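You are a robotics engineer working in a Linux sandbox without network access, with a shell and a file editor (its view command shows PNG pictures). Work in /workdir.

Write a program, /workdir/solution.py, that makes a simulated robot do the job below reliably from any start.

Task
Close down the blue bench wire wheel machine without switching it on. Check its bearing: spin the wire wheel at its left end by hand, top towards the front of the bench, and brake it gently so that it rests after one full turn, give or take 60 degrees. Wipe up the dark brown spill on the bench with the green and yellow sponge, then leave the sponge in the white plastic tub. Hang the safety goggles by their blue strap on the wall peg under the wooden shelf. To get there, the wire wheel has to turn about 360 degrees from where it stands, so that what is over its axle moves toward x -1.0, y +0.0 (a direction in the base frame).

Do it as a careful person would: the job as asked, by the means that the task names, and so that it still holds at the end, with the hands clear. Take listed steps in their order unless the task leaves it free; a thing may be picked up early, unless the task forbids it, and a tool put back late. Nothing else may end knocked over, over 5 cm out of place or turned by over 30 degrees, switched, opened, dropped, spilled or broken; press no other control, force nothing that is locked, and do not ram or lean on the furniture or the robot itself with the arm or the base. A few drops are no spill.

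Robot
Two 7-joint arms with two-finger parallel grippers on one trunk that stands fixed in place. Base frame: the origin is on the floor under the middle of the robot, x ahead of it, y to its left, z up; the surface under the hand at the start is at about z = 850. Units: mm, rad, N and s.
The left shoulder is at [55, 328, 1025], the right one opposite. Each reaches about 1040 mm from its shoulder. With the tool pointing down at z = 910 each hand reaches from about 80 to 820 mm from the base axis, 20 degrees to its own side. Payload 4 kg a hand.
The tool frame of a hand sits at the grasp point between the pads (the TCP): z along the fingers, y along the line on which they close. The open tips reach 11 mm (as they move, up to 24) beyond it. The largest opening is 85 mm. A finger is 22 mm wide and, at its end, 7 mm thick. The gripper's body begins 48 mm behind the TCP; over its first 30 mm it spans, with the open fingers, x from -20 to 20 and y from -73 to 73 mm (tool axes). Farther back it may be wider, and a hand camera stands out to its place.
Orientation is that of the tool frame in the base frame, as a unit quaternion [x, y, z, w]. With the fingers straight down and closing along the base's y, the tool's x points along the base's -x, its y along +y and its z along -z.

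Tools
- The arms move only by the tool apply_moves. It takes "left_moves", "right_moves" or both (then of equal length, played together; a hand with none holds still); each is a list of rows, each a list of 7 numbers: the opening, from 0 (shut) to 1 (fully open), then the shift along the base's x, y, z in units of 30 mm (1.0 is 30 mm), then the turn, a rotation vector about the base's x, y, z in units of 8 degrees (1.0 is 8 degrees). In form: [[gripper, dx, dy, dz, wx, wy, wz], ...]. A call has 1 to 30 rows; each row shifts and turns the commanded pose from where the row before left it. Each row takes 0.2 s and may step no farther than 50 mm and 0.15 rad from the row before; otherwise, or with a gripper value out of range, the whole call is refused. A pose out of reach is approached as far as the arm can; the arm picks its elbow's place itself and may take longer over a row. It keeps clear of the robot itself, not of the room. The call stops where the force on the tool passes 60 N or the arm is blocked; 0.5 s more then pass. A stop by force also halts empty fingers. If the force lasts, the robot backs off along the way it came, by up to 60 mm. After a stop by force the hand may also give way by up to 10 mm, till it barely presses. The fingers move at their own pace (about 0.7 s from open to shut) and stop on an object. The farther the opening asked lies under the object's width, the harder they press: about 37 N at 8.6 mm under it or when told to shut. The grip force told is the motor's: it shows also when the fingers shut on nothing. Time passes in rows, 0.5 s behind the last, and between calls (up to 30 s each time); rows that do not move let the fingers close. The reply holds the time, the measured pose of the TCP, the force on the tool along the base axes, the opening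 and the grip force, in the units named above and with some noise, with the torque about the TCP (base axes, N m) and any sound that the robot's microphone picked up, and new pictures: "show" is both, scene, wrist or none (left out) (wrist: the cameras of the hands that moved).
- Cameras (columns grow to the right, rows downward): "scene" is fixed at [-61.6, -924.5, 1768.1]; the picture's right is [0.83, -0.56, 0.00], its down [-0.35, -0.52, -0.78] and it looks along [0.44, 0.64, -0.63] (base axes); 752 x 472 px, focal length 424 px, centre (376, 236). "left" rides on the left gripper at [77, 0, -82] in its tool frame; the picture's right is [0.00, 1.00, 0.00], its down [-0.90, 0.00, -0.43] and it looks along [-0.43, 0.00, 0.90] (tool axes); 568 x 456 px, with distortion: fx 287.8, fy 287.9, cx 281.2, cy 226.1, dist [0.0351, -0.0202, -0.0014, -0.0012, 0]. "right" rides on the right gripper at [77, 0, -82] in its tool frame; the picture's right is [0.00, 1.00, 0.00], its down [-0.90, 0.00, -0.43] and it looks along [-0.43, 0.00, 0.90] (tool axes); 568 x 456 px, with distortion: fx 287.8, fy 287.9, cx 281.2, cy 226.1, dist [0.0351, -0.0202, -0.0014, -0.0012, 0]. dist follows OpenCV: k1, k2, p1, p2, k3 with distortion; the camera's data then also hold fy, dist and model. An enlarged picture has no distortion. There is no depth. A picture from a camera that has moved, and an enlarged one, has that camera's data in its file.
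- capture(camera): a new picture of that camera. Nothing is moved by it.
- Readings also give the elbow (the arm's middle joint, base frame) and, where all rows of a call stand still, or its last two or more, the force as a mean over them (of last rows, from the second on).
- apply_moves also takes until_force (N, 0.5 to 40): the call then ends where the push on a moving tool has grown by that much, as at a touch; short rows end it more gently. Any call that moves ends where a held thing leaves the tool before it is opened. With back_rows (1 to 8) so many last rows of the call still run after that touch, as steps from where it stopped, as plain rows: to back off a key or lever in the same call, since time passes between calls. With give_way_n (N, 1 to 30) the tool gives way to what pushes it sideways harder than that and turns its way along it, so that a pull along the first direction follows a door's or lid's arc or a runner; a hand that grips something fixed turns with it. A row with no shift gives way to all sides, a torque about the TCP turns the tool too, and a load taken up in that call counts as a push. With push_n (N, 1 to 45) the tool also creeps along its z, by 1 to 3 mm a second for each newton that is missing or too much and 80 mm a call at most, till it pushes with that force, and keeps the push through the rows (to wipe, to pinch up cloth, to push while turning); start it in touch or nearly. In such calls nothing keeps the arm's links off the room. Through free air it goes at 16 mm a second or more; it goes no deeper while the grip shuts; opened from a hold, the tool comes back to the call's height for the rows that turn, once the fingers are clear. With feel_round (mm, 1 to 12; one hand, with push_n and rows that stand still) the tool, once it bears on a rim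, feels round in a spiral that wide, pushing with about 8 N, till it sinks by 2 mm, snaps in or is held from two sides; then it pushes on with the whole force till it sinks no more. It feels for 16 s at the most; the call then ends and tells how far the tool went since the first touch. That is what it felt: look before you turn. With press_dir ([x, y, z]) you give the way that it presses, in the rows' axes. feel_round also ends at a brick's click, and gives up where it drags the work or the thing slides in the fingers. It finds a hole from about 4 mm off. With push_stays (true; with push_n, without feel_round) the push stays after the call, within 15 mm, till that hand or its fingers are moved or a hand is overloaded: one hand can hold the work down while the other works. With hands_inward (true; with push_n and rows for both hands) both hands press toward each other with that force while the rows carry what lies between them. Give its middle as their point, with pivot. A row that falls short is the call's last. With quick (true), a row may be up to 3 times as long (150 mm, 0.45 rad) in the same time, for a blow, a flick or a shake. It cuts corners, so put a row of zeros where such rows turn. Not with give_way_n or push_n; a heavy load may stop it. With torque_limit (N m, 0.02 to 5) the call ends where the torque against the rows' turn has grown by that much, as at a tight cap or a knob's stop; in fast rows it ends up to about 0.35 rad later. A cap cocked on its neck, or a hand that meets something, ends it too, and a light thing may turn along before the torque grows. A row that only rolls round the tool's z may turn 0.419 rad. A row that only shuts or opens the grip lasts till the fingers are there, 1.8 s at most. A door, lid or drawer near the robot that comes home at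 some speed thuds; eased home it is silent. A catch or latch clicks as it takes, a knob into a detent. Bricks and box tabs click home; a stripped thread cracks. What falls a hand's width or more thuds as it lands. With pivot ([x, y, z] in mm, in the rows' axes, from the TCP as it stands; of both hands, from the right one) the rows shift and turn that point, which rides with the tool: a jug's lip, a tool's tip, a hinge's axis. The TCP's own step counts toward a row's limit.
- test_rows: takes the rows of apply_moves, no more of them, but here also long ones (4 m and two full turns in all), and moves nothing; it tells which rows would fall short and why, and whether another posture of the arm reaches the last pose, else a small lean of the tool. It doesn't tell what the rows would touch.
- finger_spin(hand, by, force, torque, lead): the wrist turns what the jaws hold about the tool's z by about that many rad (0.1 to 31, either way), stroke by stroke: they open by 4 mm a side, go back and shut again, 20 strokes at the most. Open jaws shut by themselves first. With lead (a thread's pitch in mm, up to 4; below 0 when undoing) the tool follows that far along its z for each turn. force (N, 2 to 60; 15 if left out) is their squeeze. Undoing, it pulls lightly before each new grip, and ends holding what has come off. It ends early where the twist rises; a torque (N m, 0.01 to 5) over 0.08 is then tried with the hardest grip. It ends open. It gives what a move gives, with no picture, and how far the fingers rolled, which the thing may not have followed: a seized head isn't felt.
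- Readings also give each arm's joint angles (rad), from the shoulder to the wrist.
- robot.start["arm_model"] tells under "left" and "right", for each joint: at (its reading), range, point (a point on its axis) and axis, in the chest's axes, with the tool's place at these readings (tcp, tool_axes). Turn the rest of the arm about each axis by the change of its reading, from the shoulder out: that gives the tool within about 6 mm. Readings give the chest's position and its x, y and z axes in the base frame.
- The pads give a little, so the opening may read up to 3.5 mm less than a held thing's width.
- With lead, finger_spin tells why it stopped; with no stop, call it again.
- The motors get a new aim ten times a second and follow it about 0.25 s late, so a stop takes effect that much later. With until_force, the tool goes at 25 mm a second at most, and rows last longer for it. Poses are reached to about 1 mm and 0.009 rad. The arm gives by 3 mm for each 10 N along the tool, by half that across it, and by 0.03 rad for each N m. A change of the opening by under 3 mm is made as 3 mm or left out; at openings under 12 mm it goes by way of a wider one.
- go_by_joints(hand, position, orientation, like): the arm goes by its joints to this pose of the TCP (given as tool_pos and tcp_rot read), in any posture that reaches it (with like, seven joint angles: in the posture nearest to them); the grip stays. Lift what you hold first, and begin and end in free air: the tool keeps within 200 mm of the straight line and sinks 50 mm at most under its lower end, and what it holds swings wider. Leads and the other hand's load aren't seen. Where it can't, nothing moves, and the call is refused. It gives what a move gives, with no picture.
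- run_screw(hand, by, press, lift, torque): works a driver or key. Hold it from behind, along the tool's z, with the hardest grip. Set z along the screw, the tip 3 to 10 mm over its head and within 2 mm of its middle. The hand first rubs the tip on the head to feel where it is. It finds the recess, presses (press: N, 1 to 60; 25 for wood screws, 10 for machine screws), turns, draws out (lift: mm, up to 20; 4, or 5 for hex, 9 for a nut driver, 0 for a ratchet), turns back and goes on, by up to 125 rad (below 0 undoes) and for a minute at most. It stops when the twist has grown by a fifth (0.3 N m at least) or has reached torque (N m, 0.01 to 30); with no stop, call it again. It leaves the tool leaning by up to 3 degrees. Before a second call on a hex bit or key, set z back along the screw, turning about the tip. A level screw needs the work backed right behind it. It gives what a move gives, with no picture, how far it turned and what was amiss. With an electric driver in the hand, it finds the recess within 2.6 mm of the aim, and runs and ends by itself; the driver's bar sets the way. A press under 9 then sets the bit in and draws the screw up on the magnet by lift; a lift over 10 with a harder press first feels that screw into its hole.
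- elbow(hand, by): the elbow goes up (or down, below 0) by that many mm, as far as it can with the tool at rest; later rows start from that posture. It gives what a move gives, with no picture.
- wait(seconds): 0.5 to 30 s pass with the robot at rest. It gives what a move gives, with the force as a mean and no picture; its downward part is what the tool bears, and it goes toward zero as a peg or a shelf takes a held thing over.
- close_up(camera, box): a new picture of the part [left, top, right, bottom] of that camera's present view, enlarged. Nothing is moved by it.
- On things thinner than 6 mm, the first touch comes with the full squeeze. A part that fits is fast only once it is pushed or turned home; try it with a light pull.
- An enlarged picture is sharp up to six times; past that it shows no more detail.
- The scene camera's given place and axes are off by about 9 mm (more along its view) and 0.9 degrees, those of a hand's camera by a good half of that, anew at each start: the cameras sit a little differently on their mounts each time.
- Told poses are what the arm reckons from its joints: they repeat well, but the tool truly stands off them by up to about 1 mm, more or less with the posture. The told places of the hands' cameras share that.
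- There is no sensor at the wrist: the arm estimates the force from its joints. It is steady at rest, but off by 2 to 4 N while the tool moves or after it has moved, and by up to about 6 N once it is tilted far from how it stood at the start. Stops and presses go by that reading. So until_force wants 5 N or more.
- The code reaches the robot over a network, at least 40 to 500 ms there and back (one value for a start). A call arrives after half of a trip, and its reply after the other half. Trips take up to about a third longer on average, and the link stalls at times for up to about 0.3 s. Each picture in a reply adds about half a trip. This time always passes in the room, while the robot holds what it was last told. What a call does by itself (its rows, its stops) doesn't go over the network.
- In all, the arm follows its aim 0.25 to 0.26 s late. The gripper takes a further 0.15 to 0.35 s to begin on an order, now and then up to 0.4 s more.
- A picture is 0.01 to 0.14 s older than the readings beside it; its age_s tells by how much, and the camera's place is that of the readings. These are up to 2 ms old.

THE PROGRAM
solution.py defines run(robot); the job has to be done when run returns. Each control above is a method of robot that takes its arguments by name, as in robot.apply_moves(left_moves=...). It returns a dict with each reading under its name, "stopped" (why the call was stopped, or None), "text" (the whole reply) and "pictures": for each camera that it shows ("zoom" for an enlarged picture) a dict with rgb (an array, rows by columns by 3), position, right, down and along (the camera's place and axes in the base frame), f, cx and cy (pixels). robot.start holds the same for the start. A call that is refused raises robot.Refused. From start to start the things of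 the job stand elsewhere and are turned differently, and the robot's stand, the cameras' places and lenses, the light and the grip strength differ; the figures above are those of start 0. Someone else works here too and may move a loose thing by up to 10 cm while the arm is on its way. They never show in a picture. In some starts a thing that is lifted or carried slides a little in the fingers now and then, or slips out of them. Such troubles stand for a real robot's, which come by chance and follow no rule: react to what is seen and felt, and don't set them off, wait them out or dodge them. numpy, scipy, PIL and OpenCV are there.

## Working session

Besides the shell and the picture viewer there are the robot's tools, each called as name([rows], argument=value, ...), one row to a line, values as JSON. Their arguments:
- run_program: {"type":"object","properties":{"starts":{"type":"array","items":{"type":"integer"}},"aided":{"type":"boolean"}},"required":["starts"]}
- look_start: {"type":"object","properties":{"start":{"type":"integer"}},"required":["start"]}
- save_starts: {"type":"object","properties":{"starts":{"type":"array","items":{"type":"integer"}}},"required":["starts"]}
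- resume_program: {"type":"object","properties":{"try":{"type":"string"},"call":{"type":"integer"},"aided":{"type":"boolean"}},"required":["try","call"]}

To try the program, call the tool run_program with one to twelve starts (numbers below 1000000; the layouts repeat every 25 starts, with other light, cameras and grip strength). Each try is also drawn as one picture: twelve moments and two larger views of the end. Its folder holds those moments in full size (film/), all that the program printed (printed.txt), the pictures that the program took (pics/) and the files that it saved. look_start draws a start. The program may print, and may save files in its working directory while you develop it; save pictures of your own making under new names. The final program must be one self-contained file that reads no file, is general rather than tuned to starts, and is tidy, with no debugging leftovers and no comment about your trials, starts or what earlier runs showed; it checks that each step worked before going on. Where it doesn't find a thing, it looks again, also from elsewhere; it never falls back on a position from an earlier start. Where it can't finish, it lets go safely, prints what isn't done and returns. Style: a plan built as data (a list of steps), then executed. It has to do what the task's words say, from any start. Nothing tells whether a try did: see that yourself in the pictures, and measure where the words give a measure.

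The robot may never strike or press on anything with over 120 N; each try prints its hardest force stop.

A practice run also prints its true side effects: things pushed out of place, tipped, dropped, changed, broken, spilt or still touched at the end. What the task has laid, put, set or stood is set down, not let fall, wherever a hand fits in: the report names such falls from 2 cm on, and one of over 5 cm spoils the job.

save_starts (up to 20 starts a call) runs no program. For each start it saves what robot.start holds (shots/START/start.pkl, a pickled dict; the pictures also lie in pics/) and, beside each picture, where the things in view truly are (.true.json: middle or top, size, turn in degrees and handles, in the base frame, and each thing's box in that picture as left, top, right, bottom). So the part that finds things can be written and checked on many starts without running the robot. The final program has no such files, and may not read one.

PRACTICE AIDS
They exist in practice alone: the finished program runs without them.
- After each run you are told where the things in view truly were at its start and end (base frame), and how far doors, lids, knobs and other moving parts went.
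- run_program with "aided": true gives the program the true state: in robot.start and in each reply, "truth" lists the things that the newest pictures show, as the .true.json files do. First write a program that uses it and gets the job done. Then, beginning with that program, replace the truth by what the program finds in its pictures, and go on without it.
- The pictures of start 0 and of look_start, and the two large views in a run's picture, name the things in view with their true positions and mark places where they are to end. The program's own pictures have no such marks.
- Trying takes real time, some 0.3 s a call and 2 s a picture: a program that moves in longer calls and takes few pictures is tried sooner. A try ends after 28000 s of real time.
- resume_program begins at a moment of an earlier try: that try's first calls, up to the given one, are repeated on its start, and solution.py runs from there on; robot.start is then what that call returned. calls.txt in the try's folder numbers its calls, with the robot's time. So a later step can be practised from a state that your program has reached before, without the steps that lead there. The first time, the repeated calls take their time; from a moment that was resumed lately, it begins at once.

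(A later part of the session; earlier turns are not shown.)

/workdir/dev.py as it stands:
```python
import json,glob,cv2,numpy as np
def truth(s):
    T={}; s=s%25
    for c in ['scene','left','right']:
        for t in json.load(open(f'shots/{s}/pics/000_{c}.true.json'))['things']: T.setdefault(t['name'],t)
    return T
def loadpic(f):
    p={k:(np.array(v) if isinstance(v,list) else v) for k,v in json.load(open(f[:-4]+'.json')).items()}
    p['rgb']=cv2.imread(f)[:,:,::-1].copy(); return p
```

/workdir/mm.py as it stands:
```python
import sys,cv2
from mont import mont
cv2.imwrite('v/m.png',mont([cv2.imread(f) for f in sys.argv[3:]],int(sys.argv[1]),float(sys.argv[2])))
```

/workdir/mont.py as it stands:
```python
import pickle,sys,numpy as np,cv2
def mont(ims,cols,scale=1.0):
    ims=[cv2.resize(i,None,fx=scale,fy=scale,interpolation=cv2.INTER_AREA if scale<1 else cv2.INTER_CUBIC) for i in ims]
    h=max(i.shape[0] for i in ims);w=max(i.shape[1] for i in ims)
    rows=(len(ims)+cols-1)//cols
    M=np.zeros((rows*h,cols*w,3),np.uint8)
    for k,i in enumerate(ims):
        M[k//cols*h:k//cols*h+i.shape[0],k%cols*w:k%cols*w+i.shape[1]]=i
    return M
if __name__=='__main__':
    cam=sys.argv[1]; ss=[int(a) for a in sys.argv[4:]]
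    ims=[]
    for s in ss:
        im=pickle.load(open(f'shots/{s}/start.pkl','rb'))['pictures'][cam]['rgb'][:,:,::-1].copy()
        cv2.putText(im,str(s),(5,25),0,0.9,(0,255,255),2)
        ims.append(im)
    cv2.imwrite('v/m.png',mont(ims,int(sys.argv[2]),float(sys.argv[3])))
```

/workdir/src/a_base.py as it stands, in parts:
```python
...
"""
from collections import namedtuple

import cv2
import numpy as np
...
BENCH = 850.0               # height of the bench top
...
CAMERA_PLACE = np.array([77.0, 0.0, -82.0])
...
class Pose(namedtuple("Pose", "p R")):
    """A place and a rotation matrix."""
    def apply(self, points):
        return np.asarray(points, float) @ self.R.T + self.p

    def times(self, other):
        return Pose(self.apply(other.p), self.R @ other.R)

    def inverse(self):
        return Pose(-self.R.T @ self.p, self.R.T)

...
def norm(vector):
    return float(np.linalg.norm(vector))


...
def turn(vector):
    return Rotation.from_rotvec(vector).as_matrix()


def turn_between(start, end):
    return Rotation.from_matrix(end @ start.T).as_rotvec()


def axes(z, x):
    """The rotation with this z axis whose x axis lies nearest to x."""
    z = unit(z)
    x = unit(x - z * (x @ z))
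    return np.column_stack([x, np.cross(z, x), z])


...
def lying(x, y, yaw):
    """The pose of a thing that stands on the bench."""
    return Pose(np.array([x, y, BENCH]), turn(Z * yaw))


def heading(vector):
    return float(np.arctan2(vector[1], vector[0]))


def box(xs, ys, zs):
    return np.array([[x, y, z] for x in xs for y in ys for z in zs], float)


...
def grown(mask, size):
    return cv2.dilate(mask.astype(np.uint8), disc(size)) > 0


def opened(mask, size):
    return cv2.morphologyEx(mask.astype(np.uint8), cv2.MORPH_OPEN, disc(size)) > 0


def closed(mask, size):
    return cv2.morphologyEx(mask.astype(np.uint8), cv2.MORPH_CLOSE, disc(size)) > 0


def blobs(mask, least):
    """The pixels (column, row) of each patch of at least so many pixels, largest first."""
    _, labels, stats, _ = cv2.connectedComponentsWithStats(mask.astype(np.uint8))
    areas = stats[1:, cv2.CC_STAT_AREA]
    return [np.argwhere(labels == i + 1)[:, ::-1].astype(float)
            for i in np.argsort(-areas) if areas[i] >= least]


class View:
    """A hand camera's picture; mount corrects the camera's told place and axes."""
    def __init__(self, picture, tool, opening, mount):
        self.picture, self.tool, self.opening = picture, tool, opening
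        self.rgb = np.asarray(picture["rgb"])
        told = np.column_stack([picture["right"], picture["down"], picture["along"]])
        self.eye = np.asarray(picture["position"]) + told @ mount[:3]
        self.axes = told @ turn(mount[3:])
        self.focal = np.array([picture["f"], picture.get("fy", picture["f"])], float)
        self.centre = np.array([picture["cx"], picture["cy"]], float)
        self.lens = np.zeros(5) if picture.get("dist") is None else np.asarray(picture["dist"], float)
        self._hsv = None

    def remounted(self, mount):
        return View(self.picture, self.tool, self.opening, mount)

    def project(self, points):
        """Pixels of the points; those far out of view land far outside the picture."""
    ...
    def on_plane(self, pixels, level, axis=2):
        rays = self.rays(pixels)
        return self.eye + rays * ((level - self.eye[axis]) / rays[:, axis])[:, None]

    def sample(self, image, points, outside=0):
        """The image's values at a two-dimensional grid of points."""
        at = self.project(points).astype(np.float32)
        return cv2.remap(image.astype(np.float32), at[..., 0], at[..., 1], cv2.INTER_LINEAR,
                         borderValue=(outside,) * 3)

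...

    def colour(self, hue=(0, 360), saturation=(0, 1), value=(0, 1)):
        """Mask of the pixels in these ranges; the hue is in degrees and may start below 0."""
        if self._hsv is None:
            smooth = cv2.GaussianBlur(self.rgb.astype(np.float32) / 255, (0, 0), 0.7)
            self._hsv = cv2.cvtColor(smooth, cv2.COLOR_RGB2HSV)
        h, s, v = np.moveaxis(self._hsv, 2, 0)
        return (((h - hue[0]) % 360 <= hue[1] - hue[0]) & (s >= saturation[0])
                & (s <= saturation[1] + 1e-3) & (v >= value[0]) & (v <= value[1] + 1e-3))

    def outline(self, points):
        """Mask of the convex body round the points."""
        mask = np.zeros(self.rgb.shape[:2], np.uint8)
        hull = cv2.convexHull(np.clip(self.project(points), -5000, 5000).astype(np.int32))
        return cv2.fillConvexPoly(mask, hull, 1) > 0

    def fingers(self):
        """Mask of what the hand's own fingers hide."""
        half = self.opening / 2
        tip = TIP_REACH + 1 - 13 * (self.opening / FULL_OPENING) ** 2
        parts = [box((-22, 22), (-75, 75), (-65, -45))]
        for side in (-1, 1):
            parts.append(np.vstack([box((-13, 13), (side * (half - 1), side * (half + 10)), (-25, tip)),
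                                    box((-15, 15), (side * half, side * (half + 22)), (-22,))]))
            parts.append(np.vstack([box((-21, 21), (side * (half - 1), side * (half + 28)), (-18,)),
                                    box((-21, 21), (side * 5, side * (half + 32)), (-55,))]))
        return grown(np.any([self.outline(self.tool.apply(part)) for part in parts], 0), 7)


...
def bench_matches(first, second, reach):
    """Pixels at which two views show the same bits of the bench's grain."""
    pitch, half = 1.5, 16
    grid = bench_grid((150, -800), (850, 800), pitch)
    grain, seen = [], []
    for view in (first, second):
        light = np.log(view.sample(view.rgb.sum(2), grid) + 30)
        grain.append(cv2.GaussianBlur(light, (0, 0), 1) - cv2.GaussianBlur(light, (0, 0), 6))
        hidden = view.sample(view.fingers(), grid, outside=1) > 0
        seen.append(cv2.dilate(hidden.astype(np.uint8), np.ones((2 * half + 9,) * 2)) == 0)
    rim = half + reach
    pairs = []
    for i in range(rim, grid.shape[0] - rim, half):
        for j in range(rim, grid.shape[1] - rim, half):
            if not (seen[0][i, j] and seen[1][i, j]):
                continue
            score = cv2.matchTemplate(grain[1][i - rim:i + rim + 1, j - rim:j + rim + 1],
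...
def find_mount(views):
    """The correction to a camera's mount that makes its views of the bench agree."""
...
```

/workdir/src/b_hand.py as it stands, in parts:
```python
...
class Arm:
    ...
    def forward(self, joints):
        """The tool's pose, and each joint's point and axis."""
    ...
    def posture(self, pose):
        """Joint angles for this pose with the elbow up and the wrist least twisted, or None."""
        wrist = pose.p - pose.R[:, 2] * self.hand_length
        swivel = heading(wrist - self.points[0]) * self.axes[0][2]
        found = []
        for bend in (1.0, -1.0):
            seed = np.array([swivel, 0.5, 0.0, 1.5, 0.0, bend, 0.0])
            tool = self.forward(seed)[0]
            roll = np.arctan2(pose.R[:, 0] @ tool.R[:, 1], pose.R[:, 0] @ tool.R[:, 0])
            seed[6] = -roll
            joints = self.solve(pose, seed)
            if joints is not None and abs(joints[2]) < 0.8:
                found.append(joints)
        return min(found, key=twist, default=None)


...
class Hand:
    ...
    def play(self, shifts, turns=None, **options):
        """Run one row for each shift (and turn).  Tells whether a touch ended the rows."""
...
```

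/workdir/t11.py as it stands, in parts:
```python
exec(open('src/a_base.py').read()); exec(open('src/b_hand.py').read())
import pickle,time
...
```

View /workdir/v/m.png

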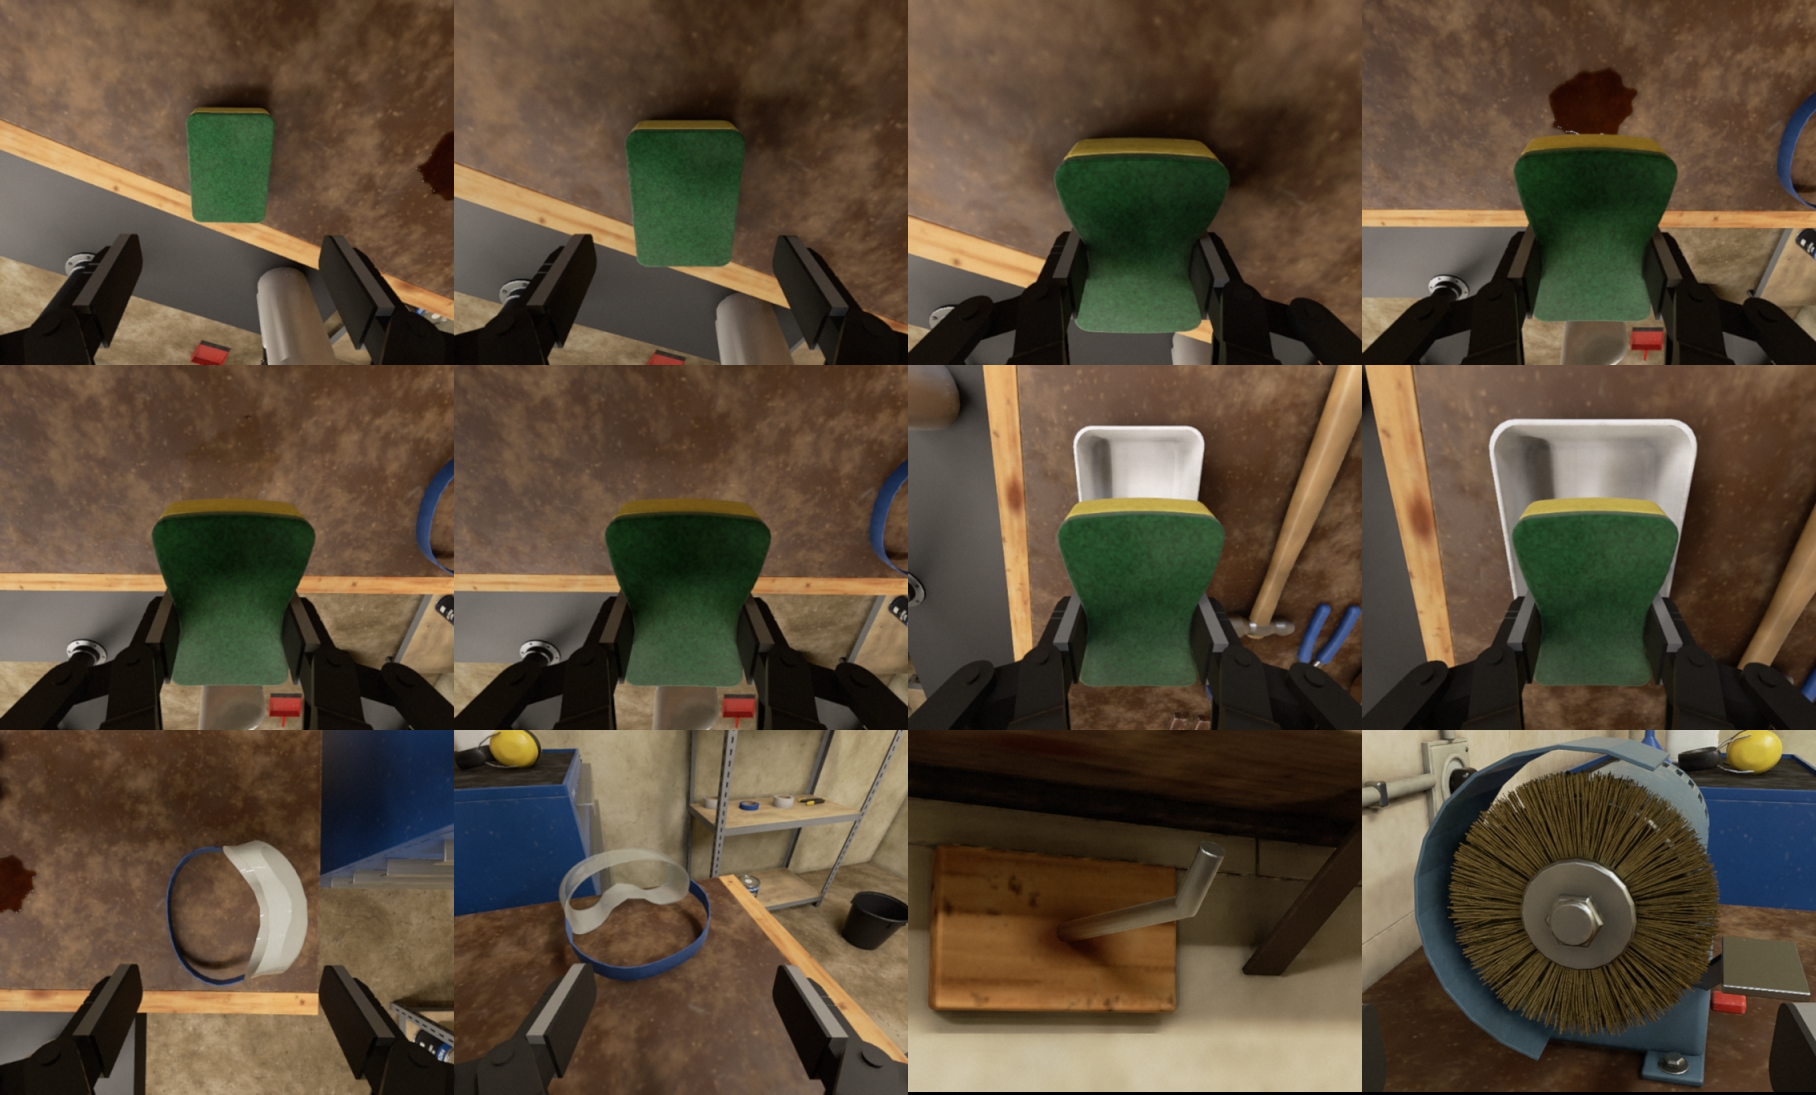

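```bash
cd /workdir && python - <<'E'
import re
s=open('src/b_hand.py').read()
s=s.replace("""            tool = self.forward(seed)[0]
            roll = np.arctan2(pose.R[:, 0] @ tool.R[:, 1], pose.R[:, 0] @ tool.R[:, 0])
            seed[6] = -roll
""","""            tool, _, directions = self.forward(seed)
            seed[6] = turn_between(tool.R, pose.R) @ directions[6]
""")
open('src/b_hand.py','w').write(s)
s=open('src/a_base.py').read()
s=s.replace("from collections import namedtuple\n","from collections import namedtuple\nfrom functools import cached_property\n")
s=s.replace("""        self._hsv = None

""","""
""")
s=s.replace("""        if self._hsv is None:
            smooth = cv2.GaussianBlur(self.rgb.astype(np.float32) / 255, (0, 0), 0.7)
            self._hsv = cv2.cvtColor(smooth, cv2.COLOR_RGB2HSV)
        h, s, v = np.moveaxis(self._hsv, 2, 0)
""","""        h, s, v = self._hsv
""")
s=s.replace("""    def colour(self,""","""    @cached_property
    def _hsv(self):
        smooth = cv2.GaussianBlur(self.rgb.astype(np.float32) / 255, (0, 0), 0.7)
        return cv2.split(cv2.cvtColor(smooth, cv2.COLOR_RGB2HSV))

    def colour(self,""")
s=s.replace("""    def fingers(self):
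        \"\"\"Mask of what the hand's own fingers hide.\"\"\"""","""    @cached_property
    def hidden(self):
        \"\"\"Mask of the picture's rim and of what the hand's own fingers hide.\"\"\"""")
s=s.replace("""        return grown(np.any([self.outline(self.tool.apply(part)) for part in parts], 0), 7)
""","""        mask = np.any([self.outline(self.tool.apply(part)) for part in parts], 0)
        mask[[0, -1]] = mask[:, [0, -1]] = True
        return grown(mask, 5)
""")
s=s.replace("view.sample(view.fingers(), grid, outside=1)","view.sample(view.hidden, grid, outside=1)")
open('src/a_base.py','w').write(s)
E
cat > src/c_find.py <<'E'
# ---------------------------------------------------------------- finding things

# What a finder reports: a pose, how far it can be trusted (0 to 1), and a size if that varies.
Sighting = namedtuple("Sighting", "pose trust size", defaults=[None])

GREEN = dict(hue=(85, 175), saturation=(0.22, 1), value=(0.07, 1))
YELLOW = dict(hue=(39, 70), saturation=(0.55, 1), value=(0.15, 1))
RED = dict(hue=(-16, 11), saturation=(0.58, 1), value=(0.28, 1))
STEEL_BLUE = dict(hue=(170, 235), saturation=(0.10, 0.8), value=(0.08, 1))
STRAP_BLUE = dict(hue=(205, 262), saturation=(0.28, 1), value=(0.08, 1))
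DARK_BROWN = dict(hue=(-8, 26), saturation=(0.72, 1), value=(0.05, 0.45))
OLIVE = dict(hue=(30, 70), saturation=(0.35, 1), value=(0.04, 0.65))
ORANGE = dict(hue=(12, 39), saturation=(0.58, 1), value=(0.18, 1))

COMPASS = np.array([[np.cos(a), np.sin(a)] for a in np.radians(np.arange(0, 360, 15))])


def slab(length, width, radius, heights):
    """Points round a rectangle with rounded corners, at each of the heights."""
    ring = np.sign(COMPASS + 1e-6) * (np.array([length, width]) / 2 - radius) + radius * COMPASS
    return np.array([[*point, z] for z in heights for point in ring])


class Patch:
    """A patch of colour in a view, to be compared with the outline of a convex body."""

    def __init__(self, view, pixels, hidden):
        self.view, self.pixels, self.hidden = view, pixels, hidden
        reach = pixels @ COMPASS.T
        self.extent = reach.max(0) + 0.5
        column, row = pixels[reach.argmax(0)].astype(int).T
        self.cut = grown(hidden, 7)[row, column]

    def misses(self, corners):
        """How far the patch sticks out of the body's outline or falls short of it, all round."""
        gap = self.extent - (self.view.project(corners) @ COMPASS.T).max(0)
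        return np.where(self.cut, np.maximum(gap, 0), gap) * self.view.scale(corners.mean(0))

    def trust(self, corners, tolerance):
        in_sight = np.count_nonzero(self.view.outline(corners) & ~self.hidden)
        misfit = norm(self.misses(corners)) / np.sqrt(max(np.count_nonzero(~self.cut), 1))
        misfit /= tolerance + self.view.scale(corners.mean(0))
        if misfit > 1 or len(self.pixels) < 0.7 * in_sight:
            return 0.0
        return float(np.mean(~self.cut) * (1 - 0.5 * misfit))


def patches(view, mask, hidden, least=120):
    return [Patch(view, pixels, hidden) for pixels in blobs(mask & ~hidden, least)[:8]]


def over_bench(points):
    x, y = np.asarray(points)[..., 0], np.asarray(points)[..., 1]
    return (x > 100) & (x < 1100) & (np.abs(y) < 950)


def fit_lying(patch, corners, tolerance):
    """The pose on the bench in which a box-like body fills the patch, its x along its length."""
    spots = patch.view.on_plane(patch.pixels[::3], BENCH + corners[:, 2].max())
    middle, size, angle = cv2.minAreaRect(spots[:, :2].astype(np.float32))
    length = np.ptp(corners[:, 0])
    if not (over_bench(middle) and 0.5 * length < max(size) < 1.6 * length):
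        return None
    fits = [least_squares(lambda at: patch.misses(lying(*at).apply(corners)),
                          [*middle, np.radians(angle + quarter)], x_scale=[1, 1, 0.02],
                          loss="soft_l1", max_nfev=25) for quarter in (0, 90)]
    pose = lying(*min(fits, key=lambda fit: fit.cost).x)
    return Sighting(pose, patch.trust(pose.apply(corners), tolerance))


def sponge_mask(view):
    return closed(view.colour(**GREEN) | view.colour(**YELLOW), 5)


def find_sponge(view):
    """The sponge with its green layer up, or else upside down or on a long side."""
    green = closed(view.colour(**GREEN), 5)
    for patch in patches(view, green, view.hidden):
        found = fit_lying(patch, slab(90, 60, 7, (26, 32)), 2.5)
        if found:
            yield found._replace(size=(90, 60, 32))
    for patch in patches(view, sponge_mask(view), view.hidden):
        has_green = green[patch.pixels[:, 1].astype(int), patch.pixels[:, 0].astype(int)].mean()
        for length, width, height in ((90, 60, 32), (90, 32, 60)) if has_green < 0.6 else ():
            found = fit_lying(patch, slab(length, width, 6, (4, height)), 2.5)
            if found:
                yield Sighting(found.pose, 0.6 * found.trust, (length, width, height))


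TUB_BODY = np.vstack([slab(165, 108, 14, (43, 46)), slab(140, 84, 14, (0,))])


def find_tub(view):
    hidden = view.hidden | grown(opened(sponge_mask(view), 7), 5)
    for brightness in (0.3, 0.5, 0.7):
        white = opened(view.colour(saturation=(0, 0.22), value=(brightness, 1)), 3)
        for patch in patches(view, white, hidden, least=600):
            whole = view.outline(view.on_plane(patch.pixels[::5], BENCH)) & ~hidden
            if view.colour(saturation=(0, 0.25))[whole].mean() > 0.85 and (
                    np.percentile(view.rgb[whole], 85) > 165):
                yield fit_lying(Patch(view, np.argwhere(whole)[:, ::-1].astype(float), hidden),
                                TUB_BODY, 3.0)


def find_spill(view):
    """A compact, dark brown patch on the bench; its size is along the base's x and y."""
    hidden = view.hidden | grown(opened(sponge_mask(view), 7), 5)
    for patch in patches(view, opened(closed(view.colour(**DARK_BROWN), 7), 5), hidden):
        spots = view.on_plane(patch.pixels, BENCH)[:, :2]
        low, high = spots.min(0), spots.max(0)
        area = cv2.contourArea(cv2.convexHull(spots.astype(np.float32)))
        rim = cv2.contourArea(cv2.convexHull(patch.pixels.astype(np.float32)))
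        solid = min(len(spots) / max(rim, 1), 1)
        narrow, wide = sorted(cv2.minAreaRect(spots.astype(np.float32))[1])
        if over_bench(low) and 2500 < area < 16000 and narrow > 0.55 * wide and solid > 0.75:
            yield Sighting(lying(*(low + high) / 2, 0), solid * np.mean(~patch.cut) ** 3, high - low)


# The machine, from the hub of its wheel.
HUB_HEIGHT = BENCH + 130
SWITCH = np.array([-83.0, -88.0, -95.0])
MOTOR = box((-40, 40), (-200, -60), (-35, 40))


def find_machine(view):
    """The hub of the wheel, from the red switch under the blue motor."""
    blue = view.colour(**STEEL_BLUE)
    for patch in patches(view, view.colour(**RED), view.hidden, least=25):
        switch = view.on_plane(patch.pixels.mean(0), HUB_HEIGHT + SWITCH[2])[0]
        area = len(patch.pixels) * view.scale(switch) ** 2
        motor = view.outline(switch - SWITCH + MOTOR) & ~view.hidden
        if over_bench(switch) and 120 < area < 1400 and motor.sum() > 300 and not patch.cut.any():
            if blue[motor].mean() > 0.6:
                yield Sighting(Pose(switch - SWITCH, np.eye(3)), min(area / 700, 1) * blue[motor].mean())


def strap_points(angles, offsets):
    """Points of the strap of goggles that lie on the bench; the angle is 0 at the strap's back."""
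    sine, cosine = (np.sign(w) * np.abs(w) ** 0.88 for w in (np.sin(angles), np.cos(angles)))
    middle = np.column_stack([79.7 * sine, 17.5 + 59.4 * cosine, 9.8 + 22.9 * (1 - cosine) ** 0.87])
    return np.vstack([middle + Z * offset for offset in offsets])


STRAP_BAND = strap_points(np.linspace(-1.95, 1.95, 160), np.linspace(-9, 9, 10))
STRAP_LINE = strap_points(np.linspace(-1.7, 1.7, 50), (-6, 6))
STRAP_BACK = strap_points(np.zeros(1), (0,))[0]
VISOR = np.array([[u, -62 + 34 * (u / 80) ** 2 + v, 55] for u in range(-60, 61, 10) for v in (-4, 6)])


class Strap:
    """The blue pixels of a view that may belong to goggles near the given pose."""

    def __init__(self, view, blue, pose):
        self.view = view
        around = view.outline(pose.apply(slab(230, 220, 90, (-15, 70)) + Y * 10))
        pixels = np.argwhere(blue & around)[:, ::-1].astype(float)
        self.pixels = pixels[::max(len(pixels) // 150, 1)]
        self.gap = cv2.distanceTransform((~blue).astype(np.uint8), cv2.DIST_L2, 5)
        self.scale = view.scale(pose.p)

    def misses(self, pose):
        """From each blue pixel to the band, from the band to blue, and what of it is in sight."""
        stray = cKDTree(self.view.project(pose.apply(STRAP_BAND))).query(self.pixels)[0]
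        line = pose.apply(STRAP_LINE)[None]
        in_sight = 1 - self.view.sample(self.view.hidden, line, outside=1)[0]
        return stray * self.scale, self.view.sample(self.gap, line)[0] * self.scale, in_sight

    def fit(self, pose_of, count, softness):
        """Fit a pose given by so many numbers, each of which is about 0, give or take 1."""
        def residuals(numbers):
            stray, bare, in_sight = self.misses(pose_of(numbers))
            return np.concatenate([stray, bare * in_sight, numbers])

        def slopes(numbers):
            return np.column_stack([(residuals(numbers + step) - residuals(numbers - step)) / 0.06
                                    for step in 0.03 * np.eye(count)])

        numbers = np.zeros(count)
        for scale in softness:
            fit = least_squares(residuals, numbers, slopes, loss="cauchy", f_scale=scale, max_nfev=14)
            numbers = fit.x
        return fit.cost, pose_of(numbers)

    def trust(self, pose):
        stray, bare, in_sight = self.misses(pose)
        near = 1.5 + 1.5 * self.scale
        covered = (bare < near) @ in_sight / max(in_sight.sum(), 1)
        if covered < 0.65:
            return 0.0
        return float(covered * np.sqrt(np.mean(stray < near) * in_sight.mean()))


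def strap_mask(view, distance_at):
    """Blue pixels, without patches that are too wide for the strap."""
    blue = view.colour(**STRAP_BLUE) & ~view.hidden
    return blue & ~grown(opened(blue, min(34 / view.scale(distance_at), 121)), 9)


def find_goggles(view):
    """Goggles that lie on the bench, with their y axis toward the back of the strap."""
    blue = strap_mask(view, view.on_plane(view.centre, BENCH + 40)[0])
    pale = view.colour(saturation=(0, 0.3), value=(0.25, 1))
    for pixels in blobs(closed(blue, 9), 100)[:6]:
        spots = view.on_plane(pixels, BENCH + 22)
        middle, size, _ = cv2.minAreaRect(spots[:, :2].astype(np.float32))
        if not (over_bench(middle) and 70 < max(size) < 230):
            continue
        guesses = [lying(*(spots[:, :2].mean(0) - 48 * np.array([-np.sin(yaw), np.cos(yaw)])), yaw)
                   for yaw in np.radians(np.arange(0, 360, 45))]
        strap = Strap(view, blue, lying(*middle, 0))

        def fit(guess, softness):
            return strap.fit(lambda n: Pose(guess.p + 30 * (n[0] * X + n[1] * Y),
                                            turn(Z * 0.5 * n[2]) @ guess.R), 3, softness)

        pose = min((fit(guess, (8,)) for guess in guesses), key=lambda result: result[0])[1]
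        strap = Strap(view, blue, pose)
        pose = fit(pose, (3, 1.5))[1]
        visor = pose.apply(VISOR)[None]
        in_sight = view.sample(view.hidden, visor, outside=1) < 0.5
        if in_sight.sum() < 4 or view.sample(pale, visor)[in_sight].mean() > 0.4:
            yield Sighting(pose, strap.trust(pose))


def follow_goggles(view, pose, pivot, play):
    """The pose of goggles that have moved a little from the given one.

    The play tells how far they may have slid along and turned about the pivot's axes.
    """
    def moved(numbers):
        change = Pose(numbers[:3] * play[:3], turn(numbers[3:] * play[3:]))
        return pivot.times(change).times(pivot.inverse()).times(pose)

    strap = Strap(view, strap_mask(view, pose.apply(STRAP_BACK)), pose)
    if len(strap.pixels) < 30:
        return Sighting(pose, 0.0)
    found = strap.fit(moved, 6, (8, 3, 1.5))[1]
    return Sighting(found, strap.trust(found))


# The wooden plate that bears the peg, from the top of the peg's rod, halfway along it.
PEG_PLATE = box((48, 58), (-50, 50), (-33, 26))


def find_peg(views, near):
    """The peg's place from views of its plate, or None."""
    chosen = []
    for view in views:
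        options = patches(view, opened(closed(view.colour(**ORANGE), 7), 5), view.hidden, least=600)
        fits = [(least_squares(lambda at: patch.misses(at + PEG_PLATE), near, loss="soft_l1").x, patch)
                for patch in options]
        fits = [(patch.trust(at + PEG_PLATE, 2.0), patch) for at, patch in fits if norm(at - near) < 200]
        trust, patch = max(fits, key=lambda fit: fit[0], default=(0, None))
        if trust > 0.4:
            chosen.append(patch)
    if len(chosen) < 2:
        return None
    fit = least_squares(lambda at: np.concatenate([patch.misses(at + PEG_PLATE) for patch in chosen]),
                        near, loss="soft_l1")
    return fit.x if np.median(np.abs(fit.fun)) < 3.0 else None


def best_sighting(finder, views, least=0.3):
    found = [sighting for view in views for sighting in finder(view) if sighting]
    return max((s for s in found if s.trust >= least), key=lambda s: s.trust, default=None)


E
cat > off.py <<'E'
"""offline helpers: build Views from saved pictures"""
import glob,json,os,time,numpy as np,cv2
from dev import *
exec(''.join(open(f).read() for f in sorted(glob.glob('src/[a-c]_*.py'))))
np.set_printoptions(precision=1,suppress=True,linewidth=200)
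CAMR=np.array([[0,1,0],[-0.902,0,-0.431],[-0.431,0,0.902]]).T
def mkview(f,opening=85,mount=np.zeros(6)):
    p=loadpic(f) if isinstance(f,str) else f
    C=np.column_stack([p['right'],p['down'],p['along']]); R=Rotation.from_matrix(C@CAMR.T).as_matrix()
    return View(p,Pose(p['position']-R@CAMERA_PLACE,R),opening,mount)
def tpose(T,n):
    t=T[n]; c=t.get('pivot',t['centre'])
    if n=='sponge':
        k=np.array(t['corners']); a=k[1]-k[0]; b=k[2]-k[1]; d=a if np.hypot(*a[:2])>np.hypot(*b[:2]) else b
        return c[0],c[1],np.degrees(np.arctan2(d[1],d[0]))
    return c[0],c[1],t.get('yaw',0)
def err(s,T,n):
    x,y,a=tpose(T,n); m=360 if 'gog' in n else 180
    return np.array([s.pose.p[0]-x,s.pose.p[1]-y,(np.degrees(heading(s.pose.R[:,0]))-a+m/2)%m-m/2])
FIND={'wire wheel':find_machine,'sponge':find_sponge,'plastic tub':find_tub,'safety goggles':find_goggles}
E
cat > t1.py <<'E'
from off import *
from mont import mont
ims=[]
for s in [11,12,16,3]:
    T=truth(s); V=[]
    for h in ['right','left']:
        vs=[mkview(f) for f in sorted(glob.glob(f'runs/009_start{s}/pics/*_{h}.png'))[:4]]
        t=time.time(); m=find_mount(vs); V+=[v.remounted(m) for v in vs]
    print('start',s,round(time.time()-t,1))
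    for n,f in FIND.items():
        t=time.time()
        print(' ',n,[(i,round(x.trust,2),err(x,T,n).round().astype(int).tolist()) for i,v in enumerate(V) for x in f(v) if x and x.trust>0],round(time.time()-t,1))
    H=np.array(T['wire wheel']['pivot'])
    print('  spill',[(i,round(x.trust,2),(x.pose.p-H)[:2].round().tolist(),x.size.round().tolist()) for i,v in enumerate(V) for x in find_spill(v)])
import pickle
for f,o in [('runs/008_start0/s60.pkl',85),('runs/008_start0/t1.pkl',48)]:
    v=mkview(pickle.load(open(f,'rb'))['pic'],o); im=v.rgb[:,:,::-1].copy(); im[v.hidden,2]=160; ims.append(im)
cv2.imwrite('v/m.png',mont(ims,2))
E
python t1.py
```

```text
start 11 1.6
  wire wheel [(2, np.float64(0.6), [-1, 1, 0])] 0.1
  sponge [(0, 0.24, [2, 3, -1]), (1, 0.83, [0, 1, 1]), (3, 0.48, [1, 3, -1]), (5, 0.29, [15, 3, 82]), (5, 0.17, [23, 9, 89]), (5, 0.17, [28, 19, 84])] 0.2
  plastic tub [(3, 0.43, [1, 1, 0]), (3, 0.46, [1, 2, 0]), (5, 0.7, [-1, -1, -2]), (7, 0.23, [0, 0, 0]), (7, 0.3, [-2, -4, 3])] 0.6
  safety goggles [(0, 0.75, [0, 1, 0]), (1, 0.69, [1, 0, 1]), (1, 0.69, [1, 0, 1]), (4, 0.48, [350, 640, -29])] 4.0
  spill [(0, np.float64(0.96), [-330.0, 28.0], [75.0, 94.0]), (1, np.float64(0.97), [-329.0, 28.0], [71.0, 92.0]), (3, np.float64(0.97), [-330.0, 29.0], [75.0, 94.0])]
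start 12 1.6
  wire wheel [(2, np.float64(0.45), [-3, 0, 0]), (6, np.float64(0.44), [-2, 0, 0])] 0.1
  sponge [(2, 0.66, [-1, 0, 1]), (4, 0.56, [-1, 2, -3]), (5, 0.53, [-2, 1, -1]), (6, 0.65, [0, 1, -2]), (7, 0.62, [1, -1, 0])] 0.1
  plastic tub [(4, 0.85, [-1, 1, 0]), (4, 0.86, [-1, 1, 0]), (4, 0.9, [-1, 1, 0]), (5, 0.88, [1, 1, 1]), (5, 0.88, [0, 1, 0]), (5, 0.89, [0, 1, 0]), (6, 0.4, [1, 1, 1]), (6, 0.41, [-1, 1, 2]), (6, 0.34, [-1, 4, 1]), (7, 0.53, [1, 6, 2]), (7, 0.46, [1, 8, 2])] 0.6
  safety goggles [(0, 0.72, [1, 1, -5]), (4, 0.42, [303, 806, 10])] 6.3
  spill [(0, np.float64(0.97), [-331.0, 28.0], [69.0, 92.0]), (1, np.float64(0.48), [-334.0, 27.0], [68.0, 95.0]), (2, np.float64(0.99), [-330.0, 27.0], [69.0, 88.0]), (3, np.float64(0.15), [-331.0, 9.0], [76.0, 61.0]), (6, np.float64(0.34), [-329.0, 28.0], [72.0, 93.0])]
start 16 1.5
  wire wheel [(2, np.float64(0.57), [-1, -1, 0])] 0.1
  sponge [(0, 0.37, [2, 0, 0]), (1, 0.76, [0, -2, -1]), (3, 0.76, [0, -1, 1])] 0.2
  plastic tub [(0, 0.16, [-11, -5, 79]), (1, 0.34, [-4, 6, -1]), (3, 0.19, [24, -14, -80]), (3, 0.35, [0, 0, 0]), (4, 0.46, [-2, 3, 0]), (5, 0.61, [1, 3, 0]), (5, 0.82, [-1, 1, 1]), (5, 0.68, [-1, 1, 0]), (6, 0.32, [698, 431, 87]), (7, 0.47, [-2, 1, 0]), (7, 0.43, [-1, -1, 0])] 0.8
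  safety goggles [(0, 0.96, [0, -1, 0]), (1, 0.92, [0, 0, -6]), (1, 0.93, [0, 0, -7])] 4.2
  spill [(0, np.float64(0.95), [-330.0, 26.0], [72.0, 94.0]), (1, np.float64(0.97), [-330.0, 26.0], [70.0, 92.0]), (2, np.float64(0.48), [-327.0, 26.0], [64.0, 92.0]), (3, np.float64(0.97), [-330.0, 26.0], [75.0, 95.0])]
start 3 1.7
  wire wheel [(0, np.float64(0.44), [0, 2, 0])] 0.1
  sponge [(0, 0.46, [0, 1, 0]), (1, 0.63, [0, 1, 0]), (2, 0.2, [0, -2, -5]), (3, 0.24, [-23, 5, -89]), (4, 0.21, [1, 6, -4]), (4, 0.21, [-6, 19, -4]), (5, 0.85, [1, 0, -1]), (7, 0.19, [1, 4, 0]), (7, 0.19, [-6, 16, 0])] 0.2
  plastic tub [(4, 0.56, [0, -1, 0]), (4, 0.55, [-1, -1, 0]), (4, 0.53, [-2, -1, 0]), (5, 0.91, [1, 2, 1]), (5, 0.82, [0, 2, 0])] 0.4
  safety goggles [(0, 0.6, [2, 4, -2])] 2.5
  spill [(0, np.float64(0.99), [-325.0, 32.0], [82.0, 94.0]), (0, np.float64(0.37), [83.0, -276.0], [125.0, 143.0]), (1, np.float64(1.0), [-325.0, 32.0], [79.0, 92.0]), (2, np.float64(0.99), [-325.0, 31.0], [76.0, 88.0]), (3, np.float64(0.99), [-323.0, 31.0], [79.0, 92.0])]
```

View /workdir/v/m.png

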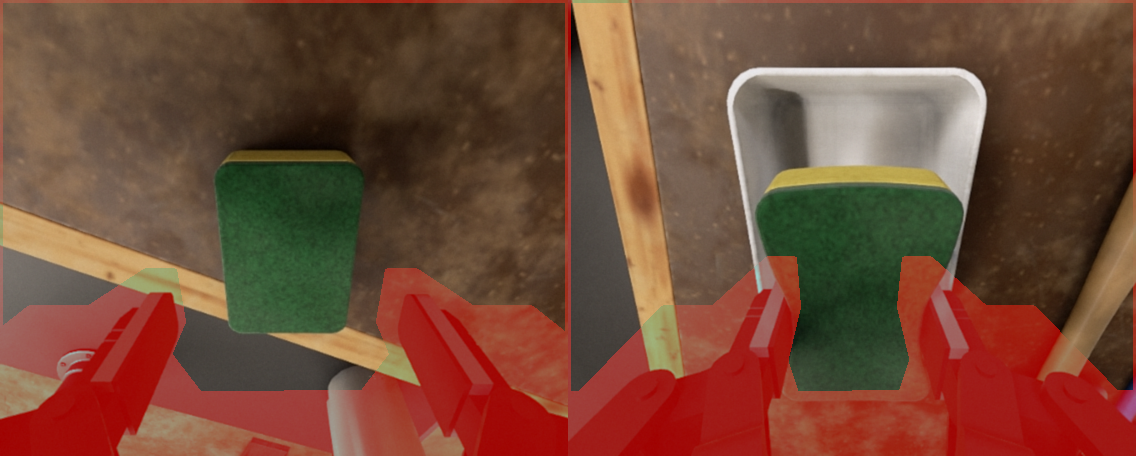

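```bash
cd /workdir && python - <<'E'
from off import *
import pickle
for s in list(range(0,25,2))+[11,3]:
    st=pickle.load(open(f'shots/{s}/start.pkl','rb')); o=''
    for h in ['left','right']:
        p=st['pictures'][h]; R=Rotation.from_quat(st[h+'_tcp_rot']).as_matrix()
        a=R.T@p['along']; o+=f" {R.T@(np.array(p['position'])-st[h+'_tool_pos'])} tilt {np.degrees(np.arctan2(-a[0],a[2])):.1f} f {p['f']:.0f} {p['rgb'].shape[:2]}"
    print(s,o)
E
python mm.py 4 0.8 $(ls runs/009_start3/pics/*_right.png | head -4) $(ls runs/009_start12/pics/*_right.png | head -4)
```

```text
0  [ 77.3  -0.1 -81.5] tilt 25.5 f 288 (456, 568) [ 76.6  -0.6 -80.7] tilt 25.5 f 288 (456, 568)
2  [ 76.1  -0.1 -81.3] tilt 25.4 f 288 (456, 568) [ 76.4   0.7 -80.5] tilt 25.5 f 288 (456, 568)
4  [ 77.6   0.2 -81.4] tilt 25.4 f 288 (456, 568) [ 77.6  -1.1 -80.7] tilt 25.4 f 288 (456, 568)
6  [ 77.5  -0.7 -80.8] tilt 25.6 f 288 (456, 568) [ 76.9  -1.1 -80.5] tilt 25.5 f 288 (456, 568)
8  [ 76.5   0.3 -81.2] tilt 25.4 f 288 (456, 568) [ 77.1   0.5 -80.8] tilt 25.4 f 288 (456, 568)
10  [ 77.4   0.3 -81.5] tilt 25.5 f 288 (456, 568) [ 77.3  -0.2 -81.1] tilt 25.5 f 288 (456, 568)
12  [ 76.9   0.9 -81.6] tilt 25.5 f 288 (456, 568) [ 77.5   0.7 -80.3] tilt 25.6 f 288 (456, 568)
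14  [ 75.8   0.2 -80. ] tilt 25.5 f 288 (456, 568) [ 76.9   0.6 -80.6] tilt 25.5 f 288 (456, 568)
16  [ 77.3   0.2 -81.4] tilt 25.4 f 288 (456, 568) [ 77.6  -0.6 -80.8] tilt 25.5 f 288 (456, 568)
18  [ 76.6  -0.  -81.1] tilt 25.5 f 288 (456, 568) [ 76.1   0.3 -80.6] tilt 25.5 f 288 (456, 568)
20  [ 77.   -0.6 -81.5] tilt 25.5 f 288 (456, 568) [ 76.2  -0.9 -80.5] tilt 25.5 f 288 (456, 568)
22  [ 76.9  -0.4 -81.4] tilt 25.4 f 288 (456, 568) [ 76.4  -0.7 -80.6] tilt 25.5 f 288 (456, 568)
24  [ 76.8  -0.4 -81.5] tilt 25.5 f 288 (456, 568) [ 76.3  -0.1 -81.1] tilt 25.5 f 288 (456, 568)
11  [ 76.4  -0.5 -81.3] tilt 25.5 f 288 (456, 568) [ 76.3   0.1 -80.5] tilt 25.4 f 288 (456, 568)
3  [ 76.7  -0.5 -81.3] tilt 25.5 f 288 (456, 568) [ 75.8  -0.2 -80.7] tilt 25.5 f 288 (456, 568)
```

View /workdir/v/m.png

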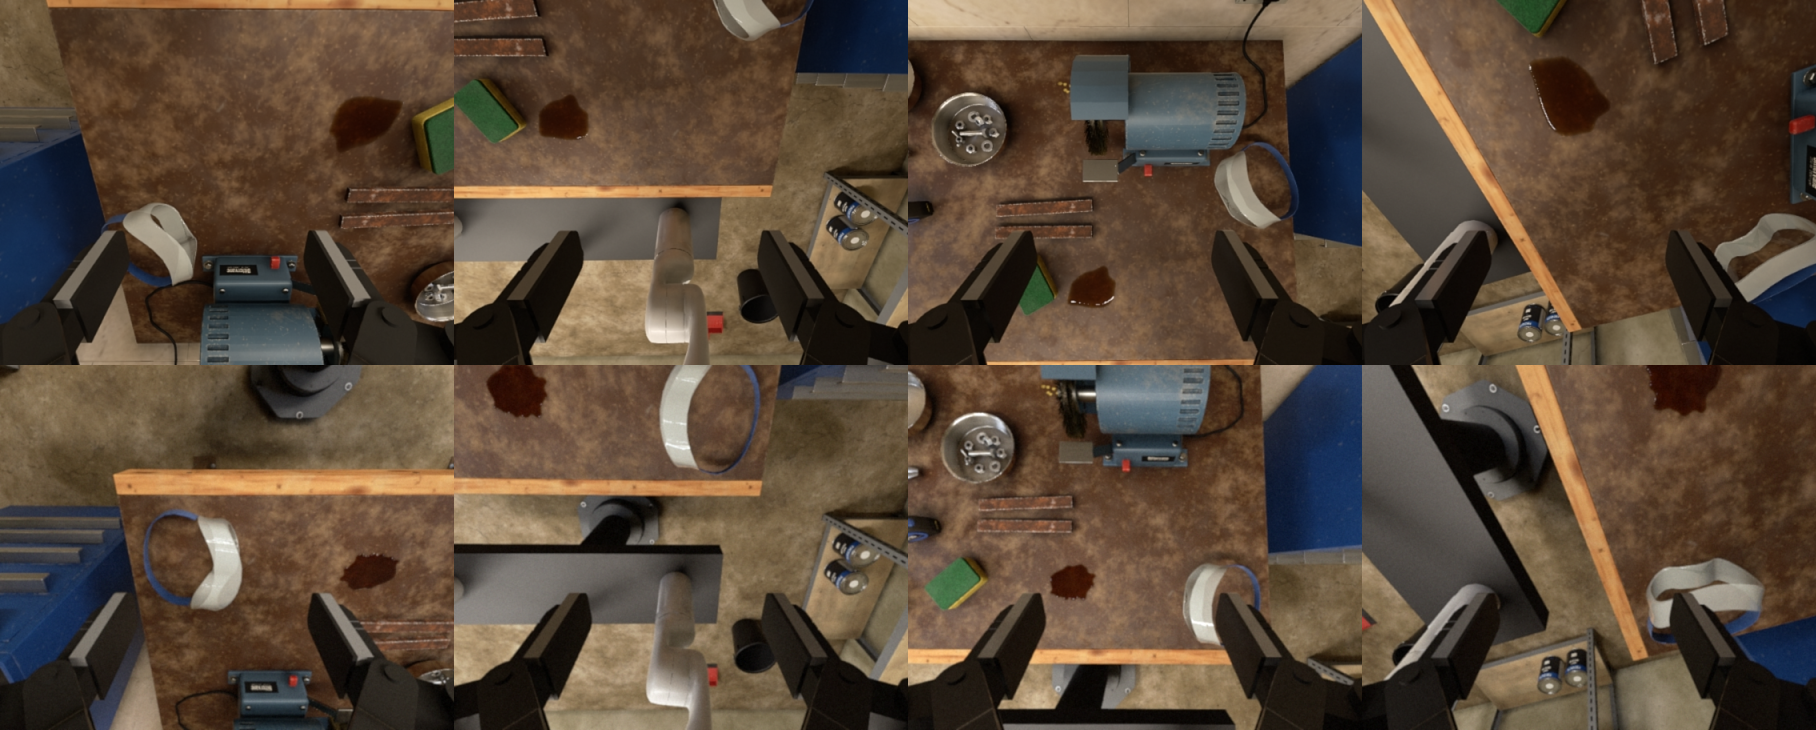

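```bash
cd /workdir && python - <<'E'
s=open('src/a_base.py').read()
s=s.replace("""        parts = [box((-22, 22), (-75, 75), (-65, -45))]
        for side in (-1, 1):
            parts.append(np.vstack([box((-13, 13), (side * (half - 1), side * (half + 10)), (-25, tip)),
                                    box((-15, 15), (side * half, side * (half + 22)), (-22,))]))
            parts.append(np.vstack([box((-21, 21), (side * (half - 1), side * (half + 28)), (-18,)),
                                    box((-21, 21), (side * 5, side * (half + 32)), (-55,))]))
""","""        parts = [box((-22, 22), (-45, 45), (-70, -52))]
        for side in (-1, 1):
            parts.append(np.vstack([box((-13, 13), side * (half + np.array([-1, 9])), (tip - 40, tip)),
                                    box((-13, 13), [side * (half + 18)], [tip - 40])]))
            parts.append(np.vstack([box((-17, 17), side * (half + np.array([0, 18])), [tip - 42]),
                                    box((-19, 19), (side * 8, side * (half + 30)), [-62])]))
""")
open('src/a_base.py','w').write(s)
s=open('src/c_find.py').read()
a=s.index("VISOR = "); b=s.index("def follow_goggles")
s=s[:a]+'''VISOR = np.array([[u, -62 + 34 * (u / 80) ** 2 + v, z]
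                  for u in range(-72, 73, 12) for v, z in ((0, 70), (4, 40))])
PALE = dict(saturation=(0, 0.3), value=(0.25, 1))


class Strap:
    """The blue pixels of a view that may belong to goggles near the given pose."""

    def __init__(self, view, pose):
        self.view, self.scale = view, view.scale(pose.apply(STRAP_BACK))
        blue, wide = strap_mask(view, self.scale)
        around = view.outline(pose.apply(slab(230, 220, 90, (-15, 70)) + Y * 10))
        pixels = np.argwhere(blue & around)[:, ::-1].astype(float)
        self.pixels = pixels[::max(len(pixels) // 150, 1)]
        self.gap = cv2.distanceTransform((~blue).astype(np.uint8), cv2.DIST_L2, 5)
        self.clear = ~(view.hidden | wide)
        self.behind_visor = grown(opened(view.colour(**PALE), 5), 5)

    def misses(self, pose):
        """From each blue pixel to the band, from the band to blue, and what of it is in sight."""
        stray = cKDTree(self.view.project(pose.apply(STRAP_BAND))).query(self.pixels)[0]
        line = pose.apply(STRAP_LINE)[None]
        return (stray * self.scale, self.view.sample(self.gap, line)[0] * self.scale,
                self.view.sample(self.clear, line)[0])

    def fit(self, pose_of, count, softness):
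        """Fit a pose given by so many numbers, each of which is about 0, give or take 1."""
        def residuals(numbers):
            stray, bare, in_sight = self.misses(pose_of(numbers))
            return np.concatenate([stray, bare * in_sight, numbers])

        def slopes(numbers):
            return np.column_stack([(residuals(numbers + step) - residuals(numbers - step)) / 0.06
                                    for step in 0.03 * np.eye(count)])

        numbers = np.zeros(count)
        for scale in softness:
            numbers = least_squares(residuals, numbers, slopes, loss="cauchy", f_scale=scale,
                                    max_nfev=14).x
        return pose_of(numbers)

    def trust(self, pose):
        stray, bare, in_sight = self.misses(pose)
        near = 1.5 + 1.5 * self.scale
        in_sight *= (bare < near) | (self.view.sample(self.behind_visor, pose.apply(STRAP_LINE)[None])[0] < 0.5)
        covered = (bare < near) @ in_sight / max(in_sight.sum(), 1)
        return float(covered ** 2 * np.sqrt(np.mean(stray < near) * in_sight.mean()))


def strap_mask(view, scale):
    """Masks of narrow blue things, and of those that are too wide for the strap."""
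    blue = view.colour(**STRAP_BLUE) & ~view.hidden
    wide = grown(opened(blue, min(34 / scale, 121)), 9)
    return blue & ~wide, wide


def visor_trust(view, pose):
    visor = pose.apply(VISOR)[None]
    in_sight = view.sample(~view.hidden, visor)[0]
    pale = view.sample(view.colour(**PALE), visor)[0] @ in_sight
    return float(min((pale + 3) / (in_sight.sum() + 6) / 0.75, 1) ** 1.5)


def find_goggles(view):
    """Goggles that lie on the bench, with their y axis toward the back of the strap."""
    blue, _ = strap_mask(view, view.scale(view.on_plane(view.centre, BENCH + 40)[0]))
    for pixels in blobs(closed(blue, 13), 100)[:6]:
        spots = view.on_plane(pixels, BENCH + 22)[:, :2]
        middle, size, _ = cv2.minAreaRect(spots.astype(np.float32))
        if not (over_bench(middle) and 60 < max(size) < 230):
            continue
        guesses = [lying(*(spots.mean(0) - 48 * np.array([-np.sin(yaw), np.cos(yaw)])), yaw)
                   for yaw in np.radians(np.arange(0, 360, 45))]
        for softness in ((8,), (3, 1.5)):
            strap = Strap(view, guesses[0] if len(guesses) == 1 else lying(*middle, 0))
            poses = [strap.fit(lambda n: Pose(guess.p + 30 * (n[0] * X + n[1] * Y),
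                                              turn(Z * 0.5 * n[2]) @ guess.R), 3, softness)
                     for guess in guesses]
            found = max((Sighting(pose, strap.trust(pose) * visor_trust(view, pose)) for pose in poses),
                        key=lambda sighting: sighting.trust)
            guesses = [found.pose]
        yield found


'''+s[b:]
s=s.replace("""    strap = Strap(view, strap_mask(view, pose.apply(STRAP_BACK)), pose)
""","""    strap = Strap(view, pose)
""").replace("found = strap.fit(moved, 6, (8, 3, 1.5))[1]","found = strap.fit(moved, 6, (8, 3, 1.5))")
open('src/c_find.py','w').write(s)
E
cat > t2.py <<'E'
from off import *
from mont import mont
import sys
ims=[]
def draw(v,xs):
    im=v.rgb[:,:,::-1].copy(); im[v.hidden,2]=120
    for x in xs:
        for p in v.project(x.pose.apply(STRAP_LINE)): cv2.circle(im,tuple(np.int32(p)),1,(0,255,255),-1)
        for p in v.project(x.pose.apply(VISOR)): cv2.circle(im,tuple(np.int32(p)),1,(0,0,255),-1)
    return im
for s in [11,12,16,3]:
    T=truth(s); V=[]
    for h in ['right','left']:
        vs=[mkview(f) for f in sorted(glob.glob(f'runs/009_start{s}/pics/*_{h}.png'))[:4]]
        m=find_mount(vs); V+=[v.remounted(m) for v in vs]
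    n='safety goggles'; t=time.time()
    R=[list(find_goggles(v)) for v in V]
    print(s,[(i,round(x.trust,2),err(x,T,n).round().astype(int).tolist()) for i,r in enumerate(R) for x in r if x.trust>0.1],round(time.time()-t,1))
    if s in (12,3): ims+=[draw(v,[x for x in r if x.trust>0.1]) for v,r in zip(V[:4],R)]
cv2.imwrite('v/m.png',mont(ims,4,0.8))
E
python t2.py
```

```text
11 [(0, 0.13, [359, 680, 69]), (0, 0.75, [1, 1, 4]), (1, 0.62, [1, 0, 1]), (1, 0.62, [1, 0, 1]), (3, 0.28, [367, 74, 52]), (3, 0.22, [-26, 12, -99]), (4, 0.19, [341, 697, 150])] 6.3
12 [(0, 0.68, [1, 1, -4]), (0, 0.23, [501, 170, -94]), (1, 0.12, [130, -108, -85]), (2, 0.42, [425, 157, -91]), (3, 0.13, [19, -111, 85]), (6, 0.18, [389, 59, 155]), (7, 0.24, [214, 633, -137])] 7.8
16 [(0, 0.64, [0, 0, -1]), (0, 0.13, [237, -174, 86]), (1, 0.19, [21, 692, -9]), (1, 0.89, [0, 0, -6]), (1, 0.89, [0, 0, -6]), (2, 0.11, [146, 787, -21]), (2, 0.31, [-1, 0, -18]), (3, 0.38, [25, 0, 97]), (3, 0.22, [-260, 45, -43]), (4, 0.15, [50, 586, -46]), (5, 0.17, [19, 621, -80])] 8.1
3 [(0, 0.63, [4, -4, 8]), (2, 0.4, [-1, 0, -6]), (7, 0.19, [97, 879, -23])] 4.1
```

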